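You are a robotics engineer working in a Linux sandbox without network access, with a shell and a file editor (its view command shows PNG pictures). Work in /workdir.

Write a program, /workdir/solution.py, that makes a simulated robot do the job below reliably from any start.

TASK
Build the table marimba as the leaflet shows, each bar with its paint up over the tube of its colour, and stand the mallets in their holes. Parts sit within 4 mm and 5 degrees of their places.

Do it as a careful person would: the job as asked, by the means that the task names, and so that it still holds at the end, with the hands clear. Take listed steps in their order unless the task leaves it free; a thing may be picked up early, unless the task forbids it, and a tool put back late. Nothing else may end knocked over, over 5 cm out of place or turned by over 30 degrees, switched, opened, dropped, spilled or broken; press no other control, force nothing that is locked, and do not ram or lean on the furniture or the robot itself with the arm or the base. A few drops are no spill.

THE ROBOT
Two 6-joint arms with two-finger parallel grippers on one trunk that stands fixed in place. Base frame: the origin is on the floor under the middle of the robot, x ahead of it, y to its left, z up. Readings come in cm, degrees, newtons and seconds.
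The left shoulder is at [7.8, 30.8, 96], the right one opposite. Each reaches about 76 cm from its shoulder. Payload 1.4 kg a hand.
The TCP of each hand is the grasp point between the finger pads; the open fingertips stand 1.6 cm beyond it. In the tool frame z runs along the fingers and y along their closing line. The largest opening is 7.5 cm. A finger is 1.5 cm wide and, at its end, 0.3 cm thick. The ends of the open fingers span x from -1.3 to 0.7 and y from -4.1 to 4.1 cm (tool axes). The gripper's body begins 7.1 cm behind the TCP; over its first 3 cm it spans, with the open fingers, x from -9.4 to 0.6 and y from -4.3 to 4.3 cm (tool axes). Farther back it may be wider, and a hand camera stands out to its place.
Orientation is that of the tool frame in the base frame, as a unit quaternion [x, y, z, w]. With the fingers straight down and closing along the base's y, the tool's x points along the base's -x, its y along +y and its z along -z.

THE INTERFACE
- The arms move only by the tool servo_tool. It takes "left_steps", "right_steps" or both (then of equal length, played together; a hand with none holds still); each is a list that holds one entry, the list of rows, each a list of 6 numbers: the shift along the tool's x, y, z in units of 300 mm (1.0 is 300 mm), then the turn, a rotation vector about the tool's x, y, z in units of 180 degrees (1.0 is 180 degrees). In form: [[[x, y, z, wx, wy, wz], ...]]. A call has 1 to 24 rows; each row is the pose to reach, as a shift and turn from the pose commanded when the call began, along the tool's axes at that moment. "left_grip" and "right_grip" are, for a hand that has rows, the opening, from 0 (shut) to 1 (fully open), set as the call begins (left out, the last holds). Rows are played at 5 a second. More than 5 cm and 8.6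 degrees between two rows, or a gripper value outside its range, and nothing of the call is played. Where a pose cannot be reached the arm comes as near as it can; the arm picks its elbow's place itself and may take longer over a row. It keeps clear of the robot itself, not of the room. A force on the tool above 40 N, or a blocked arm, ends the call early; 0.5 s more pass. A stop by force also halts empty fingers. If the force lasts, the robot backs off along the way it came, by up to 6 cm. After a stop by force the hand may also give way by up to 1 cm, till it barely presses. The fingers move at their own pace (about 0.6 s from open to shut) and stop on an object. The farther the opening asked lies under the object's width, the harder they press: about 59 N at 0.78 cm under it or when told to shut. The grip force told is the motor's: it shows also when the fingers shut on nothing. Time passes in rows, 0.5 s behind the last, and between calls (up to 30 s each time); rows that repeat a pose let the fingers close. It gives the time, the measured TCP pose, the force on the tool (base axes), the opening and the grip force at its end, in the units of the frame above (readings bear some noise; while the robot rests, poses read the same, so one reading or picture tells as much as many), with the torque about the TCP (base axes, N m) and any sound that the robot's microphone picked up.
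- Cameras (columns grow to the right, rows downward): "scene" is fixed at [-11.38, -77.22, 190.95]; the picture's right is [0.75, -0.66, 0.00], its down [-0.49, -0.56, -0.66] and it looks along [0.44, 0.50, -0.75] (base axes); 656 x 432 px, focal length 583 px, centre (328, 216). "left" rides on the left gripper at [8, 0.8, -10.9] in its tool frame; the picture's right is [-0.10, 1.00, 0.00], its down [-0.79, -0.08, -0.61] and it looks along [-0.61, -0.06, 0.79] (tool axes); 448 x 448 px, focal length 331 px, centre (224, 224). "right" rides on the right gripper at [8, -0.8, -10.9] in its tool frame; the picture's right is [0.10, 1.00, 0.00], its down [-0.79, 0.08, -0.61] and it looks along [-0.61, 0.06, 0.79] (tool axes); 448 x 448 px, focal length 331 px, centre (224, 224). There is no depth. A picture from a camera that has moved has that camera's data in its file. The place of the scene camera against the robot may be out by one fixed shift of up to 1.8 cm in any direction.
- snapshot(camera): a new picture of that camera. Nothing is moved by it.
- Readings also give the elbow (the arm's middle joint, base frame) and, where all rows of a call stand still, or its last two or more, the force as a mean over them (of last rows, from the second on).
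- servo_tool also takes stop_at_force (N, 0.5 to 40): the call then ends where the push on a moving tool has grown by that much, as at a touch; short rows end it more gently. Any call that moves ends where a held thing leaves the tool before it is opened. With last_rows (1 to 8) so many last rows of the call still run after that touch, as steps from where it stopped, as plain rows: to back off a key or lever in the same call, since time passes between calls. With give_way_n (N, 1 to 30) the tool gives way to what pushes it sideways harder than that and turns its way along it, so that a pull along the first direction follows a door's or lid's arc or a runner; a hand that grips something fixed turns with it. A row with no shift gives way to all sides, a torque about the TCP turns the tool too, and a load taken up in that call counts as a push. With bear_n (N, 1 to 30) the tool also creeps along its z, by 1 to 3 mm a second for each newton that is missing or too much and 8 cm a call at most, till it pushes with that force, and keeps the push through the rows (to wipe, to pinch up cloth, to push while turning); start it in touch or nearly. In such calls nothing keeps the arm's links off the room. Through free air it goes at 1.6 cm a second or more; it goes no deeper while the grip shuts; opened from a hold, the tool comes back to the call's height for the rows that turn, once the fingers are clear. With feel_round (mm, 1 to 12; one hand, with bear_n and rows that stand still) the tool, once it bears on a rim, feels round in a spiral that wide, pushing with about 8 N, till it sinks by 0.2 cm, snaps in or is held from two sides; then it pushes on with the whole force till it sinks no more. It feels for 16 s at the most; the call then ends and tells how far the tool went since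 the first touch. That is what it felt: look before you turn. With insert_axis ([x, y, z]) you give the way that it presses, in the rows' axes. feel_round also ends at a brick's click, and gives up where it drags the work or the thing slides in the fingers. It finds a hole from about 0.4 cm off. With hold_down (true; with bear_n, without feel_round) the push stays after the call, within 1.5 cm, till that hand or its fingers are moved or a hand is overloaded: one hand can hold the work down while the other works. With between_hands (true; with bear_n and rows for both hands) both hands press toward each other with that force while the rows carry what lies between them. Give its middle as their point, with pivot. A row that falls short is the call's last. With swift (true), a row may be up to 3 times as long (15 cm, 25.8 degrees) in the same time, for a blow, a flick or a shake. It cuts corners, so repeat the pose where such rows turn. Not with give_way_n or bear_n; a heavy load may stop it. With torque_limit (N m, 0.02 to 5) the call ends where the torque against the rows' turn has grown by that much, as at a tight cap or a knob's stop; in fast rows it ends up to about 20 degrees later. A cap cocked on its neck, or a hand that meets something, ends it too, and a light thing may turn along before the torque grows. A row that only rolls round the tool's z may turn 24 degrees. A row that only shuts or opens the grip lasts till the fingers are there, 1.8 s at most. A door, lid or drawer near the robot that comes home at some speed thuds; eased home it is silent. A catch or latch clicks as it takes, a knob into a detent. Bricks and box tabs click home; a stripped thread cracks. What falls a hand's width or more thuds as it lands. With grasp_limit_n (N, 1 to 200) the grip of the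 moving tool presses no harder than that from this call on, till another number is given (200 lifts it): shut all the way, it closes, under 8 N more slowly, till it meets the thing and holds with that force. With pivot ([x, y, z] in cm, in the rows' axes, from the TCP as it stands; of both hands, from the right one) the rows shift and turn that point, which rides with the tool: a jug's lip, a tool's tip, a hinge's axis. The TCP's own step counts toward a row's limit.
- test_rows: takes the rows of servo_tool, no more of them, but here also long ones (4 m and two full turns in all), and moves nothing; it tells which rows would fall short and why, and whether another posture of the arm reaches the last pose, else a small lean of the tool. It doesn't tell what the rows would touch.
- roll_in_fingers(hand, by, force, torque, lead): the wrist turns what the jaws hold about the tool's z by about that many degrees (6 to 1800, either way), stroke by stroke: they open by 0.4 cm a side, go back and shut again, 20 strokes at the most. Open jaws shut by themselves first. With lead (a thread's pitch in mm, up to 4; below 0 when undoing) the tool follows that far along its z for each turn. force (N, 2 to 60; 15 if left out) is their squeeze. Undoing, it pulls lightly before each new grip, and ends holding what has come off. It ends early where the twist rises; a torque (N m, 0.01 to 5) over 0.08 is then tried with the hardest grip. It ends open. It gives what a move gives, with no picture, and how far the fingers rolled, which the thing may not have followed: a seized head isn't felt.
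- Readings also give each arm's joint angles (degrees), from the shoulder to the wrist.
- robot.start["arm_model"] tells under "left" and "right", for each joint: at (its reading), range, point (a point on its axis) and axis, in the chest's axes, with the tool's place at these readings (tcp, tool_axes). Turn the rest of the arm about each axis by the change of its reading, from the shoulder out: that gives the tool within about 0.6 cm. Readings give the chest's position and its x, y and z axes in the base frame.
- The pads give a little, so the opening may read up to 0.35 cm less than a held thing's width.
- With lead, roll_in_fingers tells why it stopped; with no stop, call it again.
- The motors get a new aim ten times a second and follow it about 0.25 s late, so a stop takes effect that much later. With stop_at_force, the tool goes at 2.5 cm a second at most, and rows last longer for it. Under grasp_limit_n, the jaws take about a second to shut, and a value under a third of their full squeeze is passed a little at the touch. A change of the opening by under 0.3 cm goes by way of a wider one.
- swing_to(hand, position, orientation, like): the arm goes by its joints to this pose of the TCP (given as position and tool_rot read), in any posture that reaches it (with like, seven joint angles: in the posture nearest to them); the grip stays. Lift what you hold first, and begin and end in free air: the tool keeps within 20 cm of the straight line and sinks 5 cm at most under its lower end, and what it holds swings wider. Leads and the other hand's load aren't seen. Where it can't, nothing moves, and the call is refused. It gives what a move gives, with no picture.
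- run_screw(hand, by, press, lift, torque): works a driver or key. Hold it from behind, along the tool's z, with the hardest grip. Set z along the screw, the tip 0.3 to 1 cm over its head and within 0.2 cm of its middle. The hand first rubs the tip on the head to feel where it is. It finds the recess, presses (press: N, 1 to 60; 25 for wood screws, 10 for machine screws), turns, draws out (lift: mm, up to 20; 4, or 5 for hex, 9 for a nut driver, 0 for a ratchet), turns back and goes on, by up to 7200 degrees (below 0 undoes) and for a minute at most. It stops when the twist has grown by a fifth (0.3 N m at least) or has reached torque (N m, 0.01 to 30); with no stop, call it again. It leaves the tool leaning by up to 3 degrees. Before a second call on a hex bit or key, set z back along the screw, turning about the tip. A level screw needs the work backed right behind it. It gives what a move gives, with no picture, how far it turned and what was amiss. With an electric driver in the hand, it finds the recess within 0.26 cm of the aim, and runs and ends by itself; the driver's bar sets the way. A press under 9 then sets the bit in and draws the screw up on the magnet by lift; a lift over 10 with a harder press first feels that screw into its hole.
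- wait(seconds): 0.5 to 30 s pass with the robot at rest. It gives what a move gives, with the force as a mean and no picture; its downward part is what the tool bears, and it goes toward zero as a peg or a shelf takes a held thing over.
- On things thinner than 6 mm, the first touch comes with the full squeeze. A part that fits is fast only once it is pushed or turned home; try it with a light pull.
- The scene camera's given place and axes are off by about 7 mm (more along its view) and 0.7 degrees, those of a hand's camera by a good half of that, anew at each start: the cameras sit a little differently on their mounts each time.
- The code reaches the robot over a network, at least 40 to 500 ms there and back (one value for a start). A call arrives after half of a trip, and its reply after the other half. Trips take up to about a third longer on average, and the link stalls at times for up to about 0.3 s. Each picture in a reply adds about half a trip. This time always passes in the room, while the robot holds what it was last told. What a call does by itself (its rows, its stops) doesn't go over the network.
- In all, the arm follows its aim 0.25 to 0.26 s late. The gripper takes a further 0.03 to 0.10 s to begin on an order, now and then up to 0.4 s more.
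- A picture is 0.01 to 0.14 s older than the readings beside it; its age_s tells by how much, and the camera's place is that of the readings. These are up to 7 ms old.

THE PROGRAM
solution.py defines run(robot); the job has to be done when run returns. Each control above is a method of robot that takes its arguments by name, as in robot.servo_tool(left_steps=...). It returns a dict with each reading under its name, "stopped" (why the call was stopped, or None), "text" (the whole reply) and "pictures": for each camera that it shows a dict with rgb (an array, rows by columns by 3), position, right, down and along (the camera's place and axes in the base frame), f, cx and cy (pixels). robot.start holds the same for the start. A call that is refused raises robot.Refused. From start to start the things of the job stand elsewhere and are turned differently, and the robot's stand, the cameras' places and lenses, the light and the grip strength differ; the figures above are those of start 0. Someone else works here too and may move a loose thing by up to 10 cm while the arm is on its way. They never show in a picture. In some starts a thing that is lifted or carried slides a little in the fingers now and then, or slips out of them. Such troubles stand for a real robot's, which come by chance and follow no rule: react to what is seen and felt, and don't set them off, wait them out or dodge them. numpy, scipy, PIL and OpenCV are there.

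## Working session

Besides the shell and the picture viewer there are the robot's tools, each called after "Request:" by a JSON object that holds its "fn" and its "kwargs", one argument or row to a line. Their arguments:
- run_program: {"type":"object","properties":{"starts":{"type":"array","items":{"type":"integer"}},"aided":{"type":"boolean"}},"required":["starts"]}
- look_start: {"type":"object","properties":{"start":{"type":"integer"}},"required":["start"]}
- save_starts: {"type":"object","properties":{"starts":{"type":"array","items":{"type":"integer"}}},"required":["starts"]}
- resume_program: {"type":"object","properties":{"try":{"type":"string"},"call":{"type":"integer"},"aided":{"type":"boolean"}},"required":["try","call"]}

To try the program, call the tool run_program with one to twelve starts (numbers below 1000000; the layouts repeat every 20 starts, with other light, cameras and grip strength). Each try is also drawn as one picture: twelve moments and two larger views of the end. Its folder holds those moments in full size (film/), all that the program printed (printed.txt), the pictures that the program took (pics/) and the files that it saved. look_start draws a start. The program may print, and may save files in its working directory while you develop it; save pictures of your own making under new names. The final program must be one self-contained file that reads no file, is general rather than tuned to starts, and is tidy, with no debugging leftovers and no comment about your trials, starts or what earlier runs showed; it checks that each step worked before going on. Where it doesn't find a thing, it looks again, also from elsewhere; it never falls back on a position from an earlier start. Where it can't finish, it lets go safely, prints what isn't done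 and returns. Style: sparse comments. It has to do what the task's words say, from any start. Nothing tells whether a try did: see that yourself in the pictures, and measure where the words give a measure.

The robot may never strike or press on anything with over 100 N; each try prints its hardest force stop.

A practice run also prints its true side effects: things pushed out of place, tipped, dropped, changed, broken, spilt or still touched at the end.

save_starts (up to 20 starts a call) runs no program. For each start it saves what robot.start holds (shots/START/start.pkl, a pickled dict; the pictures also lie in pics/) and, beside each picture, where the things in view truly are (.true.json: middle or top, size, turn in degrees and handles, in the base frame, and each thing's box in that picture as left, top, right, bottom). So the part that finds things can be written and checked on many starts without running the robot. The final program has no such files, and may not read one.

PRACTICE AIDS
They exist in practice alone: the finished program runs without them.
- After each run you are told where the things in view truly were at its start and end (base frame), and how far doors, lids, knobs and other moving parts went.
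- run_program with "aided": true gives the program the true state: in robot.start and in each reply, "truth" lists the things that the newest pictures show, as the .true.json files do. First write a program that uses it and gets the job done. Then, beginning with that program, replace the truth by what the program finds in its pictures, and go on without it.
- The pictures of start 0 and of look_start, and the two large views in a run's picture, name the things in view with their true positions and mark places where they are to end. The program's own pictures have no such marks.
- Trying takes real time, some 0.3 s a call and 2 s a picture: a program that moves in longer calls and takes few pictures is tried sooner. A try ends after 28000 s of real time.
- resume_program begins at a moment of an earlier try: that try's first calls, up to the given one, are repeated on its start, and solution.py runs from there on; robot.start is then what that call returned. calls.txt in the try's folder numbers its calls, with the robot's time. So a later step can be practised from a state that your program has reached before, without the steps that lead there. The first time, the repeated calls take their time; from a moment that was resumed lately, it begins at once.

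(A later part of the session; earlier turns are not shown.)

```bash
cd /workdir/dev; cat src/f_world.py src/g_motion.py
```

```text
# ---------------------------------------------------------------- seeing

TABLE_TINT = np.array([0.04, 0.03, -0.07], np.float32)
ON_REST = shift(z=MALLET_LEVEL) @ turn(Y, 90)
YAWS = {'frame': np.arange(-40, 41, 4), 'tube': np.arange(0, 360, 15), 'rail': np.arange(-90, 90, 2)}
TUMBLES = {  # how a part may lie after a fall
    'tube': turn(Y, [0, 180, 25, 60, 85, 110, 150]),
    'mallet': turn(Y, [88, 70, 110, 50, 130]),
    'bar': turn(Y, [0, 0, 0, 18, 18, 42, 42]) @ turn(X, [0, 180, 90, 0, 180, 0, 180]),
    'rail': turn(X, [0, 0, 0, 15, -15]) @ turn(Y, [0, 90, -90, 0, 0]),
}


class World:
    def __init__(self, robot):
        self.robot, self.belief = robot, Belief()
        self.arms = [Arm(self.belief, robot.start, name) for name in ('left', 'right')]
        self.table = Node(self.belief, None, shift(z=74.5), spread((0, 0, 1.5), 0))
        self.frame = Thing(self.belief, 'frame', 0, frame_shape())
        self.tubes = [Thing(self.belief, 'tube', k, tube_shape(k)) for k in range(8)]
        self.rails = [Thing(self.belief, 'rail', k, rail_shape()) for k in range(2)]
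        self.bars = [Thing(self.belief, 'bar', k, bar_shape(k)) for k in range(8)]
        self.mallets = [Thing(self.belief, 'mallet', k, mallet_shape()) for k in range(2)]
        self.rests = [Thing(self.belief, 'rest', k, rest_shape()) for k in range(2)]
        self.things = [self.frame, *self.tubes, *self.rails, *self.bars, *self.mallets, *self.rests]
        self.rail_ends = [Thing(self.belief, 'rail', 0, rail_shape([arm.side])) for arm in self.arms]
        self.tints, self.region, self.load, self.origin, self.doubted = {}, None, None, None, []

    def known(self, but=()):
        return [t for t in self.things + self.rail_ends if t.found and t not in but]

    def look(self, arm, wanted=()):
        """Takes a picture and updates all that it shows. Returns the things that it showed for certain."""
        picture = self.robot.snapshot(camera=arm.name)['pictures'][arm.name]
        arm.moved_to(camera_pose(picture) @ inv(arm.mount))
        return self.digest(arm, View(picture), wanted)

    def digest(self, arm, view, wanted):
        self.find_fingers(arm, view)
        self.balance(arm, view)
        seen, eye = [], inv(arm.camera.world())
        shares = {t: view.shows(place(eye @ t.world(), t.shape.edges[::4, 0] if len(t.shape.edges) else t.shape.spots)).mean()
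                  for t in self.known()}
        for thing in sorted(shares, key=lambda t: (t is not self.frame, norm((eye @ t.world())[:3, 3]))):
            if shares[thing] > 0.02 and self.measure(arm, view, thing):
                seen.append(thing)
        for thing in wanted:
            if thing not in seen and self.seek(arm, view, thing, seen):
                seen.append(thing)
        return seen

    def find_fingers(self, arm, view):
        """The fingers in the picture tell where the camera sits on the hand."""
        fingers = finger_shape(arm.opening)
        if arm.fingers_seen < 8 and arm.opening > 4 and not arm.held:
            A, doubt = self.belief.link(arm.hand, arm.camera)
            fit = view.fit(fingers, inv(arm.camera.T), doubt, Solids())
            if fit and fit.edges > 0.45:
                self.belief.learn(A, doubt, fit)
                arm.fingers_seen += 1
        view.fingers = fingers.solids.moved(inv(arm.camera.T), 0.1)
        for points in np.split(fingers.skin, [8, 15, 23, 30]):
            view.cover(place(inv(arm.camera.T), points))
        view.maps.clear()

    def blinds(self, arm, view, thing=None):
        eye = inv(arm.camera.world())
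        return Solids.join([view.fingers] + [t.shape.solids.moved(eye @ t.world()) for t in self.known([thing])])

    def relief(self, but=()):
        """A function that gives the height of what stands on the table at points (x, y)."""
        solids = Solids.join([t.shape.solids.moved(inv(self.table.world()) @ t.world()) for t in self.known(but)])
        heights = solids.tops(np.c_[tuple(grid(np.arange(0, 110, 0.5), np.arange(-95, 95, 0.5)))]).reshape(220, 380)
        return lambda x, y: heights[(2 * x + 0.5).astype(int), (2 * y + 190.5).astype(int)]

    def on_table(self, arm, view, step, height=lambda x, y: 0 * x):
        """Points of a grid above the table that lie in the picture."""
        x, y = grid(np.arange(24, 86, step), np.arange(-70, 70, step))
        points = np.c_[x, y, height(x, y)]
        seen = place(inv(arm.camera.world()) @ self.table.world(), points)
        ok = view.shows(seen) & (norm(seen) < 75)
        return points[ok], seen[ok]

    def balance(self, arm, view):
        """Colours are judged against that of the table."""
        points, seen = self.on_table(arm, view, 1.5)
        seen = seen[(points[:, X] > 36) & (points[:, X] < 76) & (abs(points[:, Y]) < 48)]
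        seen = seen[~self.blinds(arm, view).hide(seen)]
        if len(seen) > 60 or arm.name not in self.tints:
            samples = view.image[view.index(seen)] if len(seen) > 60 else view.image[view.free > 0]
            self.tints[arm.name] = np.median(np.log(samples), 0) - TABLE_TINT
        view.tint = self.tints[arm.name]

    def believable(self, fit):
        return bool(fit and fit.length > 15 and fit.surprise < 40 and fit.edges + 0.1 * min(fit.colour, 0) > 0.36 + 1.2 / fit.length ** 0.5)

    def convincing(self, thing, fit):
        return (self.believable(fit) and fit.length > 45 and fit.spots >= 0.24 * len(thing.shape.spots) and fit.colour > 0
                and (fit.paint > 0 or fit.paint == 0 and thing.fallen) and fit.edges + 0.2 * fit.colour > 0.55 + 2.2 / fit.length ** 0.5)

    def measure(self, arm, view, thing):
        A, doubt = self.belief.link(thing, arm.camera)
        fit = view.fit(thing.shape, inv(arm.camera.world()) @ thing.world(), doubt, self.blinds(arm, view, thing))
        if self.believable(fit):
            self.belief.learn(A, doubt, fit)
            thing.match = fit.edges
            return fit

    def guesses(self, arm, view, thing, stance, seen, relief=None):
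        """The few poses at which the thing's colours fit the picture best: on the table, or resting on a relief."""
        camera, shape = inv(self.table.world()) @ arm.camera.world(), thing.shape
        round_one = thing.kind == 'tube' and abs(stance[Z, Z]) > 0.99
        height = relief or (lambda x, y: np.full(len(x), shape.spots[:, Z].max() * round_one))
        points = self.on_table(arm, view, 0.5 if round_one else 0.8, height)[0]
        points = points[norm(points - camera[:3, 3]) < (70 if thing is self.frame else 55)]
        if len(points) and not relief:
            taken = Solids.join([t.shape.fences.moved(inv(self.table.world()) @ t.world()) for t in seen if t.kind == thing.kind])
            points = points[taken.distance((points * [1, 1, 0] + stance[:3, 3] + [0, 0, 0.3])[:, None], 0) > 1]
        x, y, _ = points.T
        grow = 7 if thing is self.frame else 1
        places = shift(x, y) @ turn(Z, np.arctan2(y - camera[Y, 3], x - camera[X, 3]) / RAD * round_one)
        found = []
        for T in turn(Z, [0] if round_one else YAWS.get(thing.kind, np.arange(0, 360, 6))) @ stance:
            far_off = shift(150, 0, -250) @ T
            spots = np.nonzero(~shape.solids.moved(far_off).hide(place(far_off, shape.spots)))[0]
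            rare = spots[shape.colours[spots] == shape.colours[spots[:1]]] if thing is not self.frame else spots
            poses = places @ T
            if relief:
                under = place(T, np.r_[shape.spots, shape.skin[:8]])
                poses[:, Z, 3] += (relief(x[:, None] + under[:, X], y[:, None] + under[:, Y]) - under[:, Z]).max(1)
            poses = inv(camera) @ poses
            poses = poses[view.colour_score(shape, rare[::max(1, len(rare) // 4)], poses, grow) > 0.5]
            scores = (view.colour_score(shape, spots, poses, grow) + 0.3 * view.colour_score(shape, spots, poses).clip(0)) / max(len(spots), 8)
            found += zip(scores[scores > 0.3], poses[scores > 0.3])
        poses, best = camera @ np.reshape([T for _, T in sorted(found, key=lambda f: -f[0])], (-1, 4, 4)), []
        while len(poses) and len(best) < 3:
            best.append(poses[0])
            poses = poses[norm(poses[:, :2, 3] - poses[0, :2, 3]) > 2]
        return best

    def candidates(self, arm, view, thing, seen):
        """Where the thing may be: each time what it is on, its pose there, and the doubt about its place and attitude."""
        stance = ON_REST if thing.kind == 'mallet' else np.eye(4)
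        for T in self.guesses(arm, view, thing, stance, seen):
            yield self.table, T, (3, 3, 0.03), (0.2, 0.2, 10)
        if thing.fallen:
            for k in range(8 if thing.kind in ('tube', 'bar') else 2):
                seat = seat_of(thing.kind, k).pose
                yield self.frame, shift(z=TUBE_HEIGHT[k] - TUBE_HEIGHT[thing.number]) @ seat if thing.kind == 'tube' else seat, (0.15, 0.15, 0.7), 2
            relief = self.relief([thing])
            for stance in TUMBLES[thing.kind]:
                for T in self.guesses(arm, view, thing, stance, seen, relief):
                    yield self.table, T, (3, 3, 0.8), 12

    def crowded(self, thing, T):
        """Whether another thing is already at the pose."""
        middle = place(T, thing.shape.solids.balls[:1, :3])
        return any(t.kind == thing.kind and norm(t.world()[:3, 3] - T[:3, 3]) < 1.1
                   or thing.fallen and t.shape.solids.moved(t.world()).distance(middle[None], 0)[0] < -0.1 for t in self.known([thing]))

    def seek(self, arm, view, thing, seen):
        """Looks for the thing anywhere in the picture."""
        eye = inv(arm.camera.world())
        others = Solids.join([view.fingers] + [t.shape.solids.moved(eye @ t.world()) for t in seen])
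        before, best = (thing.parent, thing.T, thing.found, self.belief.P.copy()), (0, None, None)
        for candidate in self.candidates(arm, view, thing, seen):
            thing.set_on(*candidate)
            fit = view.fit(thing.shape, eye @ thing.world(), self.belief.link(thing, arm.camera)[1], others, seeded=True)
            if self.convincing(thing, fit) and not self.crowded(thing, thing.world() @ exp(fit.twist)):
                score = fit.edges + 0.4 * fit.colour - 0.1 * (np.max(candidate[3]) > 10)
                best = max(best, (score, candidate, fit), key=lambda b: b[0])
        thing.parent, thing.T, thing.found, self.belief.P = before
        if best[1]:
            thing.set_on(*best[1])
            thing.fallen &= np.ndim(best[1][3]) == 0
            self.belief.learn(*self.belief.link(thing, arm.camera), best[2])
            return best[2]

# ---------------------------------------------------------------- moving

class Trouble(Exception):
    """A step did not work as planned."""


class Lost(Trouble):
    """A thing cannot be found."""


class Blocked(Trouble):
    """There is no free way to a pose."""


def eased(count):
    t = np.arange(1, count + 1) / count
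    return (t + t * t * (3 - 2 * t)) / 2


def gap_between(A, B):
    d = log(inv(A) @ B)
    return norm(d[..., :3]), norm(d[..., 3:])


def mileage(poses):
    shifts, turns = gap_between(poses[:-1], poses[1:])
    return np.r_[0, np.cumsum(np.maximum(shifts, turns / 2))]


class Rig(World):
    def play(self, moves, grips=None):
        """Plays commanded poses, {arm: stack}. Returns False if the robot stopped short."""
        length = max(map(len, moves.values()))
        ways = {arm: np.concatenate([[arm.command], way] + [way[-1:]] * (length - len(way))) for arm, way in moves.items()}
        splits = np.ceil(np.max([np.array(gap_between(w[:-1], w[1:])) / [[4.6], [8]] for w in ways.values()], (0, 1)) + 1e-6)
        ways = {arm: np.concatenate([between(a, b, np.arange(1, n + 1) / n) for a, b, n in zip(w, w[1:], splits)])
                for arm, w in ways.items()}
        for rows in np.array_split(np.arange(int(splits.sum())), np.ceil(splits.sum() / 24)):
            call = {arm.name + '_steps': [(log(inv(arm.command) @ way[rows]) / np.repeat([30, 180], 3)).tolist()]
                    for arm, way in ways.items()}
            call.update({arm.name + '_grip': float(np.clip(w / FULL_OPENING, 0, 1)) for arm, w in (grips or {}).items()})
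            reply = self.robot.servo_tool(**call)
            short = bool(reply['stopped']) or 'as far as' in reply['text'] or 'now the measured' in reply['text']
            for arm in self.arms:
                arm.read(reply)
                if arm in ways:
                    arm.command, arm.gain = (tool_pose(reply, arm.name), 0.8) if short else (ways[arm][rows[-1]], arm.gain)
            if short:
                return False
        return True

    def follow(self, paths, grips=None, push=(0, 0, 0)):
        """Follows paths of true joint angles, {arm: stack}, pushing with a force."""
        if not self.play({arm: arm.commands(path, push) for arm, path in paths.items()}, grips):
            raise Trouble('an arm was stopped on its way')
        for arm, path in paths.items():
            if not np.any(push) and not (arm.held and len(paths) > 1):
                arm.trim(path[-1])

    def glide(self, goals, pace=1.5, push=(0, 0, 0)):
        """Moves hands along straight lines, through one goal or a list of them."""
        goals = {arm: np.concatenate([[arm.pose()], np.reshape(g, (-1, 4, 4))]) for arm, g in goals.items()}
        counts = np.max([np.array(gap_between(g[:-1], g[1:])) / [[pace], [3 * pace]] for g in goals.values()], (0, 1))
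        paths = {}
        for arm, g in goals.items():
            paths[arm], room = arm.solve(np.concatenate([between(a, b, eased(int(n) + 2)) for a, b, n in zip(g, g[1:], counts)]))
            if room.min() < min(0, arm.solve(g[0])[1] - 0.5):
                raise Trouble(f'the {arm.name} arm cannot reach that far')
        self.follow(paths, push=push)

    def grip(self, grips):
        self.play({arm: np.array([arm.command] * 3) for arm in grips}, grips)

    def obstacles(self, but=()):
        things = [t for t in self.known(but) if not any(t is arm.held for arm in self.arms)]
        return Solids.join([t.shape.fences.moved(t.world()) for t in things])

    def clearance(self, arm, poses, obstacles, opening=None, load=None, ground=1):
        """The gap between the arm, with its load, and all else, at each hand pose."""
        centres, radii = arm.balls(poses, opening)
        if load:
            points = load.shape.outline(np.array([99.0, 0, 0]))[0][::5]
            centres = np.concatenate([centres, place(poses @ load.T, points)], 1)
            radii = np.r_[radii, np.zeros(len(points))]
        return np.minimum(obstacles.distance(centres, radii), ground * ((centres[..., Z] - radii).min(1) - self.table.T[Z, 3]))

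    def apart(self, arm, poses, other_pose=None):
        """The gap to the other arm."""
        other = self.arms[arm is self.arms[0]]
        mine, theirs = arm.balls(poses), other.balls((other.pose() if other_pose is None else other_pose).reshape(-1, 4, 4))
        a, b = np.nonzero(mine[1])[0], np.nonzero(theirs[1])[0]
        return (norm(mine[0][:, a, None] - theirs[0][:, None, b]) - mine[1][a, None] - theirs[1][b]).min((1, 2))

    def raised(self, arm, T, height):
        """The pose lifted to a height, and drawn in toward the shoulder as far as the reach demands."""
        inward = unit((arm.base - T)[:3, 3] * [1, 1, 0])
        poses = shift(*(np.outer([0, 1, 2, 4, 6, 9, -3, -6], inward) + [0, 0, max(height - T[Z, 3], 0)]).T) @ T
        ok = arm.solve(poses)[1] > 1
        return poses[ok.argmax()] if ok.any() else T

    def ways(self, arm, start, goal):
        """Paths of joint angles over ever higher tops."""
        def straight(a, b):
            return arm.solve(between(a, b, np.linspace(0, 1, 2 + int(gap_between(a, b)[0]))))[0]

        for height in [0, *np.arange(min(start[Z, 3], goal[Z, 3]) + 2.5, 106, 2.5)]:
            up, down = straight(start, self.raised(arm, start, height)), straight(self.raised(arm, goal, height), goal)
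            yield np.r_[up, np.linspace(up[-1], down[0], int(abs(down[0] - up[-1]) @ [1, 1, 0.7, 0.4, 0.3, 0.2]) + 2), down]

    def lack(self, arm, path, obstacles, opening):
        """The room that the arm lacks at each point of a path. Near the ends it may be as close to things as it is there."""
        poses = arm.at(path)
        way, (x, _, z) = mileage(poses), poses[:, :3, 3].T
        gaps, room = self.clearance(arm, poses, obstacles, opening, arm.held), arm.solve(poses)[1]
        wanted = np.minimum(gaps[0] + 0.3 * np.maximum(way - 3, 0), gaps[-1] + 0.3 * np.maximum(way[-1] - way - 3, 0)).clip(None, 2.2)
        lacks = (wanted - gaps, 2 - self.apart(arm, poses), min(room[0], room[-1], 1) - 0.5 - room,
                 x - max(x[0], x[-1], self.frame.T[X, 3]) - 3, min(x[0], x[-1], 25) - x, z - 114)
        return np.max(lacks, 0).clip(0)

    def route(self, arm, goal, opening=None):
        """A path of joint angles to the goal that keeps clear of everything, or None. The best plain path is bent till it does."""
        judge = partial(self.lack, arm, obstacles=self.obstacles(), opening=max(arm.opening, opening or 0))
        best, lack = None, np.array([np.inf])
        for path in self.ways(arm, arm.pose(), goal):
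            best, lack = min((best, lack), (path, judge(path)), key=lambda p: (p[1] ** 2).sum())
            if lack.max() < 0.15:
                break
        t = np.linspace(0, 1, len(best))
        for _ in range(250):
            if lack.max() < 0.15:
                break
            worst, width = np.clip(RANDOM.choice(t, p=lack / lack.sum()), 0.03, 0.97), RANDOM.uniform(0.15, 0.7)
            bump = np.interp(t, [max(worst - width, 0), worst, min(worst + width, 1)], [0, 1, 0])
            path = best + np.outer(bump, RANDOM.normal(size=6) * [3, 4, 6, 6, 5, 8] * RANDOM.uniform(0.3, 1.3))
            best, lack = min((best, lack), (path, judge(path)), key=lambda p: (p[1] ** 2).sum())
        if lack.max() < 0.9:
            way = mileage(arm.at(best))
            slow = np.minimum(np.minimum(way, way[-1] - way) / 5 + 0.4, 1)
            time = np.r_[0, np.cumsum(np.diff(way) / slow[1:])] + 1e-9 * np.arange(len(way))
            rows = int(time[-1] / 3.2) + 1
            return np.array([np.interp(np.arange(1, rows + 1) / rows * time[-1], time, q) for q in best.T]).T

    def travel(self, arm, goal, opening=None):
        path = self.route(arm, goal, opening) if arm.solve(goal)[1] > 0 else None
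        if path is None:
            raise Blocked(f'no free way for the {arm.name} arm')
        self.follow({arm: path}, None if opening is None else {arm: opening})

    def park(self, arm):
        goal = shift(30, 42 * arm.side, 100) @ reaching(15 * arm.side, 0)
        if gap_between(arm.pose(), goal)[0] > 5:
            self.travel(arm, goal)

    def take_turn(self, arm):
        self.park(self.arms[arm is self.arms[0]])

    def look_from(self, arm, T, wanted):
        self.take_turn(arm)
        with suppress(Blocked):
            self.travel(arm, T, 0)
            return self.look(arm, wanted)
        return []

    def view_from(self, arm, x, y, z, tilt, wanted):
        heading = np.arctan2(y - arm.base[Y, 3], x - arm.base[X, 3]) / RAD * 0.6
        poses = shift(x, y, z) @ reaching(heading, np.arange(tilt, 60))
        return self.look_from(arm, poses[(arm.solve(poses)[1] > 4).argmax()], wanted)

    def peek(self, point, distance, wanted, swing=0.0):
        """Looks at a point from a distance, with the arm that can do so best."""
        heading, tilt = grid(np.arange(-60, 61, 15), np.arange(-30, 41, 10))
        obstacles, best = self.obstacles(), (0, None, None)
        for arm in self.arms:
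            to_point = point - arm.base[:3, 3]
            attitudes = reaching(np.arctan2(to_point[Y], to_point[X]) / RAD + heading, tilt)
            poses = shift(*point) @ attitudes @ shift(*-place(arm.mount, [0, -0.2 * distance, distance]))
            scores = np.minimum(arm.solve(poses)[1] / 10, 1) * (self.clearance(arm, poses, obstacles, 0, ground=0.5) > 2)
            scores *= 1 - abs(heading - swing) / 200 - abs(tilt + 10) / 150 - norm(arm.pose()[:3, 3] - point) / 400
            if scores.max() > best[0]:
                best = scores.max(), arm, poses[scores.argmax()]
        return self.look_from(*best[1:], wanted) if best[1] else []

    def confirm(self, thing):
        """Looks at a fallen thing from two more sides, as one picture tells its height and slant badly."""
        middle = place(thing.world(), thing.shape.solids.balls[0, :3])
        return sum(thing in self.peek(middle, 23, [], swing) and thing.match > 0.55 for swing in (50, -50)) > 0

    def search(self, thing):
        """Looks for the thing: round where it was last, then all over the table."""
        near = [partial(self.peek, thing.world()[:3, 3], distance, [thing], swing) for distance, swing in ((26, 0), (34, 40), (34, -40))]
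        far = [partial(self.view_from, *view, [thing]) for view in sum(self.viewpoints(), [])]
        for look in near * bool(thing.parent) + far:
            if thing in look() and (not thing.fallen or self.confirm(thing)):
                return
            thing.found, thing.fallen = False, thing is not self.frame
        raise Lost(f'the {thing.name} is nowhere to be seen')

    def missing(self):
        return [t for t in self.things if not t.found]

    def viewpoints(self):
        """Arms and hand places (x, y, z, tilt) that together show the table, the most telling ones first."""
        x0, y0 = self.frame.T[:2, 3] if self.frame.found else (62, 3)
        rounds = (((-10, 14, 97, 10), (-24, 10, 95, -5), (-26, 36, 97, -5), (-10, 35, 94, 5)),
                  ((-31, 20, 94, -12), (-30, 46, 94, -12), (-18, 50, 96, 0), (-18, 25, 97, 0), (-4, 28, 95, 20), (-18, 0, 99, 0)),
                  ((-12, 48, 100, 15), (-33, 33, 101, -15), (-32, 4, 98, -15), (-8, 5, 100, 25), (-22, 56, 102, 0)))
        return [[(arm, x0 + x, y0 + y * arm.side, z, tilt) for arm in self.arms[::-1] for x, y, z, tilt in views] for views in rounds]

    def survey(self):
        for arm in self.arms:
            self.digest(arm, View(self.robot.start['pictures'][arm.name]), [])
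        self.view_from(self.arms[1], 47, -9, 100, 5, [self.frame])
        first, *later = self.viewpoints()
        for view in first:
            self.view_from(*view, self.missing())
        for view in later[0][::-1] + later[1]:
            if self.missing():
                self.view_from(*view, self.missing())
```

```bash
cd /workdir/dev; cat src/h_hands.py
```

```text
# ---------------------------------------------------------------- planning grips

Plan = namedtuple('Plan', 'score arm hold goal')
Options = namedtuple('Options', 'pose ease turn')
WIDTHS = {'tube': 2 * COLLAR_RADIUS, 'bar': BAR_WIDTH, 'mallet': 1.0, 'rail': 0.3}
OPENINGS = {'tube': 5.6, 'bar': 5.2, 'mallet': 3.0, 'rail': 2.2}


def likenesses(thing):
    """The turns that leave the thing looking the same."""
    return turn(Z, np.arange(0, 360, 180 if thing.kind in ('bar', 'rail') else 10))


def tip_drop(tilt):
    """How far the lowest point of the fingers lies under the TCP."""
    return 1.6 * np.cos(tilt * RAD) + 0.55 * abs(np.sin(tilt * RAD))


def holds(thing):
    """Hand poses in the thing's frame, and what speaks against each."""
    if thing.kind == 'tube':
        tilt = np.r_[0:63:4.0, 68:181:8.0, -172:0:8.0]
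        on_collar = shift(z=TUBE_HEIGHT[thing.number] - 0.9 + 0.3 * np.cos(tilt * RAD))
        return on_collar @ reaching(0, tilt) @ shift(z=-0.9), np.minimum(abs(tilt - 25) / 100 + 0.15 * (tilt < 0), 0.5)
    if thing.kind == 'bar':
        tilt, back = grid(np.arange(0, 51, 5.0), np.arange(0, BAR_LENGTH[thing.number] / 2 - 2, 1.25))
        return shift(-back, 0, 0.2 + tip_drop(tilt)) @ reaching(0, tilt), abs(tilt - 25) / 100 + back / 25
    tilt, low, short = grid(np.arange(64, 96, 5.0), [0, 1.5, 3, 3.6], [0.5, 1.15])
    blind = MALLET_HALF - low > 7  # the hand's camera does not see the tip
    return shift(z=-low) @ reaching(0, tilt) @ shift(z=-short), (tilt - 64) / 120 + 0.5 * blind + (low > 3) / 20 + short / 6


def pin_holds(side):
    heading, tilt = grid(np.arange(-45, 46, 7.5), np.arange(16, 68, 3.0))
    on_pin = shift(0, side * END_PIN, FELT_TOP + 0.3 + tip_drop(tilt)) @ turn(Z, heading) @ shift(-0.8 * np.sin(tilt * RAD))
    return on_pin @ reaching(0, tilt), abs(tilt - 30) / 150 + abs(heading) / 300


class Planner(Rig):
    def ease(self, arm, poses, obstacles, opening, ground=5):
        """From 0 to 1: how well the arm can work at each pose; below 0 where it cannot."""
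        flat = poses.reshape(-1, 4, 4)
        q, room = arm.solve(flat)
        score = np.minimum(np.minimum(room, arm.solve(shift(z=2.5) @ flat)[1] + 1) / 12 - 0.1, 1)
        i = np.nonzero(score > 0)[0]
        if len(i):
            gaps = np.min([self.clearance(arm, shift(z=up) @ flat[i], obstacles, opening, ground=ground) for up in (0, 1.5)], 0)
            score[i] = np.minimum(score[i], gaps / 0.8 - 0.1) * (1 - abs(q[i, 4:]).sum(1) / 1500)
        return score.reshape(poses.shape[:-2])

    def options(self, thing, T, obstacles, opening, lift=0.0):
        """For each arm and hold: how well it suits the thing at a pose, and which likeness of the thing suits it best."""
        alike = likenesses(thing)
        slope = abs((T @ alike)[:, Z, Y])
        alike = alike[slope < slope.min() + 0.25]
        poses = (shift(z=lift) @ T @ alike)[:, None] @ holds(thing)[0]
        ease = np.array([self.ease(arm, poses, obstacles, opening) for arm in self.arms])
        return Options(T, ease.max(1), alike[ease.argmax(1)])

    def link(self, thing, here, there):
        """The best way to take the thing at one pose and to let go of it at another; its score is below 0 if there is none."""
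        grips, costs = holds(thing)
        least = np.minimum(here.ease, there.ease)
        scores = np.where(least > 0, least * (1 + 0.1 * (here.ease + there.ease) - costs), -1)
        k = np.unravel_index(scores.argmax(), scores.shape)
        return Plan(scores[k], self.arms[k[0]], here.turn[k] @ grips[k[1]], there.pose @ there.turn[k] @ inv(here.turn[k]))

    def free_spots(self, thing, obstacles):
        """Poses on the table with room all round, in the part of it where the job's things lay."""
        lying = {'bar': np.eye(4), 'mallet': turn(Y, 87.5), 'tube': turn(Y, 87 - 1.3 * thing.number)}[thing.kind]
        stances = turn(Z, np.arange(0, 180 if thing.kind == 'bar' else 360, 15)) @ lying
        points = thing.shape.outline(np.array([0, 99.0, 0]))[0]
        if thing.kind == 'tube':
            stances = np.r_[[np.eye(4)] * 8, stances[:len(stances) * thing.fallen]]
        stances = shift(z=-place(stances, points)[..., Z].min(1)) @ stances
        x, y, k = grid(np.arange(30, 62, 2.0), np.arange(-60, 70, 2.0), np.arange(len(stances)))
        poses = self.table.world() @ shift(x, y) @ stances[k]
        points = place(poses, points[::8])
        inside = (points[..., :2] @ self.region[:, :2].T + self.region[:, 2]).max((1, 2)) < 0
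        room = np.min([obstacles.distance(points[inside] + [0, 0, up], 0) for up in (0, 4, 8)], 0)
        return RANDOM.permutation(poses[inside][room > 1.6])[:1500]

    def stopover(self, thing, here, there, keep_free, dead_end=-1.0):
        """The best first step to a spot on the table from which the thing can go on to its place.

        A spot from which it cannot go on scores dead_end.
        """
        obstacles, best = self.obstacles([thing]), Plan(-1, None, None, None)
        spots = self.free_spots(thing, Solids.join([obstacles, keep_free]))
        if here.ease.max() <= 0 or not len(spots):
            return best
        sides = turn(Z, [-60, -30, 0, 30, 60, 180] if thing.kind == 'tube' else [0, 180])
        grips = (spots[:, None] @ sides)[:, :, None] @ holds(thing)[0][::3]
        handy = (abs(grips[..., Z, Y]) < 0.1) & (grips[..., Z, Z] < -0.6)
        reach = np.array([(arm.solve(grips)[1] * handy).max(1).clip(0, 20) / 20 for arm in self.arms])
        come, go = ((reach * o.ease[:, None, ::3].clip(0) * (1 - holds(thing)[1][::3])).max((0, 2)) for o in (here, there))
        detour = (norm(spots[:, :3, 3] - here.pose[:3, 3]) + norm(spots[:, :3, 3] - there.pose[:3, 3])) / 400
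        promise = np.minimum(come, np.maximum(go, dead_end)) * (1 - detour) * RANDOM.uniform(0.6, 1, len(spots))
        for tried, k in enumerate(np.argsort(-promise)[:150]):
            midway = self.options(thing, spots[k], obstacles, OPENINGS[thing.kind])
            first = self.link(thing, here, midway)
            score = min(first.score, max(self.link(thing, midway, there).score, dead_end)) * (1 - detour[k])
            if score > best.score:
                best = first._replace(score=score)
            if best.score > max(0.9 - tried / 60, 0.25):
                break
        return best

    def pin_plan(self, rail, goal):
        """Holds on the rail's end pins for both hands."""
        obstacles, plans = self.obstacles([rail]), []
        for arm in self.arms:
            grips, costs = pin_holds(arm.side)
            here, there = (self.ease(arm, T @ grips, obstacles, OPENINGS['rail']) for T in (rail.world(), goal))
            least = np.minimum(here, there)
            scores = np.where(least > 0, least * (1 + 0.1 * (here + there) - costs), -1)
            plans.append(Plan(scores.max(), arm, grips[scores.argmax()], goal))
        return plans


# ---------------------------------------------------------------- taking and putting

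Seat = namedtuple('Seat', 'pose entry release')  # in the frame; the heights over it at which the part enters and is let go


def seat_of(kind, k):
    if kind == 'tube':
        return Seat(shift(0, SLOT_Y[k], SHELF_TOP + COLLAR - TUBE_HEIGHT[k]), TUBE_HEIGHT[k] - COLLAR, 1.6)
    if kind == 'bar':
        return Seat(shift(0, SLOT_Y[k], BOARD_TOP + FELT_TOP), PIN_TOP - FELT_TOP, 1.0)
    side = 1 - 2 * k
    if kind == 'rail':
        slant = np.arctan2(DOWEL_X[1] - DOWEL_X[-1], 2 * BOARD_Y) / RAD
        return Seat(shift(side * (DOWEL_X[1] + DOWEL_X[-1]) / 2, 0, BOARD_TOP) @ turn(Z, -side * slant), DOWEL_TOP - BOARD_TOP, 0.0)
    return Seat(shift(0, side * BOARD_Y, BOARD_TOP + MALLET_HALF - MALLET_DEPTH), MALLET_DEPTH, 0.0)


class Hands(Planner):
    def hover(self, arm, T, height):
        """The pose raised by the height, or by as much of it as the arm can reach."""
        poses = shift(z=np.linspace(height, 0, 9)) @ T
        return poses[(arm.solve(poses)[1] > 1).argmax()]

    def watch(self, arm, thing):
        """Looks, and makes sure that the thing is about where it was."""
        before = thing.world()
        if thing not in self.look(arm, [] if arm.held else [thing]):
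            raise Trouble(f'the {thing.name} is not in sight')
        if gap_between(before, thing.world())[0] > 1.5:
            raise Trouble(f'the {thing.name} has moved')

    def inspect(self, arms):
        """Makes sure that the hands still hold their things, and measures how. Returns all that the hands' cameras saw."""
        return sum((self.inspect_hand(arm, arm.held, arm.held.match) for arm in arms), [])

    def inspect_hand(self, arm, held, match):
        if abs(arm.opening - WIDTHS[held.kind] + 0.1) > 0.12 + 0.1 * WIDTHS[held.kind]:
            raise Trouble(f'the {held.name} is not between the fingers')
        held.slide((0.04, 0.01, 0.04), 0.7 if held.kind == 'rail' else (0.15, 0.7, 0.15))
        for scale, least in ((0, match - 0.15), (1, 0), (2.5, 0)):
            held.slide(scale * np.array([0.3, 0.03, 0.3]), scale * np.array([1, 4, 1]))
            seen = self.look(arm)
            if held in seen and held.match > least:
                return seen
            say('  RELOOK', held.name, match, held.match)
        raise Trouble(f'the {held.name} is not in sight')

    def lift(self, thing, arms, there):
        """Lifts the held thing straight up till it is clear of what it lay on or in."""
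        heights = np.arange(2, 9)
        points = place(shift(z=heights) @ there, thing.shape.outline(np.array([99.0, 0, 0]))[0])
        height = heights[(self.obstacles(self.rail_ends).distance(points, 0) > 0.6).argmax()]
        self.glide({arm: self.hover(arm, arm.pose(), height) for arm in arms}, 1)

    def take(self, thing, plans):
        self.load, self.doubted = thing, [thing]
        if len(plans) == 1:
            self.take_turn(plans[0].arm)
        for plan in plans:
            self.travel(plan.arm, self.hover(plan.arm, thing.world() @ plan.hold, 5), OPENINGS[thing.kind])
        thing.nudge(0.3, 1)
        for height, pace in ((2.2, 1.5), (0.9, 1), (0, 0.5)):
            for plan in plans:
                self.watch(plan.arm, thing)
            self.glide({plan.arm: shift(z=height) @ thing.world() @ plan.hold for plan in plans}, pace)
        self.grip({plan.arm: 0 for plan in plans})
        there, thing.found, self.origin = thing.world(), False, (thing.parent, thing.T)
        for plan, held in zip(plans, self.rail_ends if thing.kind == 'rail' else [thing]):
            askew = log(inv(plan.arm.pose()) @ there @ plan.hold) * [1, 0, 1, thing.kind == 'rail', 1, thing.kind == 'rail']
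            held.set_on(plan.arm.hand, exp(askew) @ inv(plan.hold), 0, 0)
            held.slide((0.2, 0.1, 0.2), (1.5, 3, 1.5))
            plan.arm.held, held.match = held, 0.0
        self.lift(thing, [plan.arm for plan in plans], there)
        self.inspect([plan.arm for plan in plans])

    def lower(self, arms, seat, heights, pace, press=0.0, offsets=(0, 0)):
        poses = self.frame.world() @ shift(*np.transpose(offsets), np.array(heights)) @ seat.pose
        rolls = np.array([log(inv(self.frame.world() @ seat.pose) @ arm.held.world())[3 + Y] for arm in arms])
        rolls -= rolls.mean()  # two hands cannot twist a rail
        self.glide({arm: poses @ turn(Y, roll) @ inv(arm.held.T) for arm, roll in zip(arms, rolls)}, pace, (0, 0, -press))

    def misses(self, arms, seat):
        """From where the held things' holes or tips belong to where they are, in the frame's axes."""
        return np.concatenate([place(inv(self.frame.world()) @ a.held.world(), a.held.shape.probes) - place(seat.pose, a.held.shape.probes)
                               for a in arms])

    def line_up(self, arms, seat):
        self.frame.nudge(0.05, 0.1)
        for height in (1.0, 0.65, 0.45, 0.45):
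            self.lower(arms, seat, seat.entry + height, 0.5)
            self.expect_frame(self.inspect(arms))
            say('  hover', height, self.misses(arms, seat).ravel())
            if height < 1 and norm(self.misses(arms, seat)[:, :2]).max() < 0.16:
                break

    def expect_frame(self, seen):
        if not any(self.frame in (thing, thing.parent) for thing in seen):
            self.doubted.append(self.frame)
            raise Trouble('the frame is not in sight')

    def insert(self, arms, seat):
        """Lines the part up over its seat by sight and lowers it. If it won't go in, tries beside that place."""
        for attempt, aside in enumerate([(0, 0), (0, 0), (0.35, 0), (-0.35, 0), (0, -0.3), (0, 0.3), (0.6, 0), (-0.6, 0)]):
            aim = seat._replace(pose=shift(*aside) @ seat.pose)
            self.line_up(arms, aim)
            self.lower(arms, aim, seat.entry - 0.3, 0.25)
            for offsets in ((0, 0), np.r_[ring(0.3, 0, 6)[:, :2], [[0, 0]]]):
                self.lower(arms, aim, seat.entry - 0.3, 0.4, 1.2, offsets)
                self.inspect(arms)
                say('  DOWN' if len(offsets) == 2 else '  WIGGLE', arms[0].held.name, attempt, (self.misses(arms, seat) - [0, 0, seat.entry]).ravel(), [a.force for a in arms])
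                heights = self.misses(arms, seat)[:, Z]
                if heights.max() < seat.entry - 0.45:
                    self.lower(arms, seat, min(seat.release, heights.min()), 0.6, 0.0 if seat.release else 0.8)
                    say('  DEEP', self.misses(arms, seat).ravel(), [a.force for a in arms])
                    return
        raise Trouble(f'the {arms[0].held.name} does not go in')

    def let_go(self, thing, arms, parent, T, move, rotate):
        """Opens the hands and draws them back. The thing is expected at a pose on its parent."""
        self.grip({arm: WIDTHS[thing.kind] + (0.9 if thing.kind == 'bar' else 1.3) for arm in arms})
        for arm in arms:
            arm.held.found, arm.held = False, None
        thing.set_on(parent, T, move, rotate)
        self.glide({arm: self.raised(arm, arm.pose() @ shift(z=-5 if thing.kind == 'mallet' else -2.5), arm.pose()[Z, 3] + 2.5) for arm in arms})

    def carry(self, arms, goal):
        """Brings the held thing to just above a pose."""
        if arms[0].held.kind == 'rail':
            start, top = arms[0].held.world(), shift(z=1.5) @ goal
            low, high = sorted((start, top), key=lambda T: T[Z, 3])
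            corner = shift(-1, 0, high[Z, 3] - low[Z, 3]) @ low
            way = np.concatenate([between(a, b, eased(int(gap_between(a, b)[0] / 1.5) + 1)) for a, b in ((start, corner), (corner, top))])
            fade = np.linspace(1, 0, len(way))
            self.follow({arm: arm.solve(way @ exp(np.outer(fade, log(inv(start) @ arm.held.world()))) @ inv(arm.held.T))[0] for arm in arms})
        else:
            self.travel(arms[0], self.hover(arms[0], goal @ inv(arms[0].held.T), 1.8))
        for arm in arms:
            arm.held.slide((0.15, 0.05, 0.15), (0.7, 2, 0.7))

    def lay(self, thing, arms, parent, T):
        """Lowers the held thing to a pose on the table or the frame, and lets go."""
        for height, pace in ((0.6, 1.5), (-0.1, 0.4)):
            for arm in arms:
                self.look(arm)
            self.glide({arm: shift(z=height) @ parent.world() @ T @ inv(arm.held.T) for arm in arms}, pace)
        astray = (inv(parent.world()) @ arms[0].held.world() - T)[:2, 3]
        thing.fallen = lean_of(T) > 1 or abs(T[Z, 3]) > 0.1
        self.let_go(thing, arms, parent, shift(*astray) @ T, *((0.3, 4) if thing.fallen else ((0.3, 0.3, 0.03), (0.2, 0.2, 2))))

    def set_down(self, thing, plan):
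        self.take(thing, [plan])
        self.carry([plan.arm], plan.goal)
        self.inspect([plan.arm])
        self.lay(thing, [plan.arm], self.table, inv(self.table.world()) @ plan.goal)
        self.watch(plan.arm, thing)

    def fit_in(self, thing, plans, seat):
        arms = [plan.arm for plan in plans]
        seat = seat._replace(pose=inv(self.frame.world()) @ plans[0].goal)
        self.take(thing, plans)
        self.carry(arms, self.frame.world() @ shift(z=seat.entry) @ seat.pose)
        self.expect_frame(self.inspect(arms))
        self.insert(arms, seat)
        self.frame.nudge(0.1, 0.2)
        thing.fallen = False
        self.let_go(thing, arms, self.frame, seat.pose, (0.08, 0.08, 0.6), (1.5, 1.5, 0.3))
        for arm in arms:
            self.watch(arm, thing)
        say('RESULT', thing.name, log(inv(seat.pose) @ thing.T))
```

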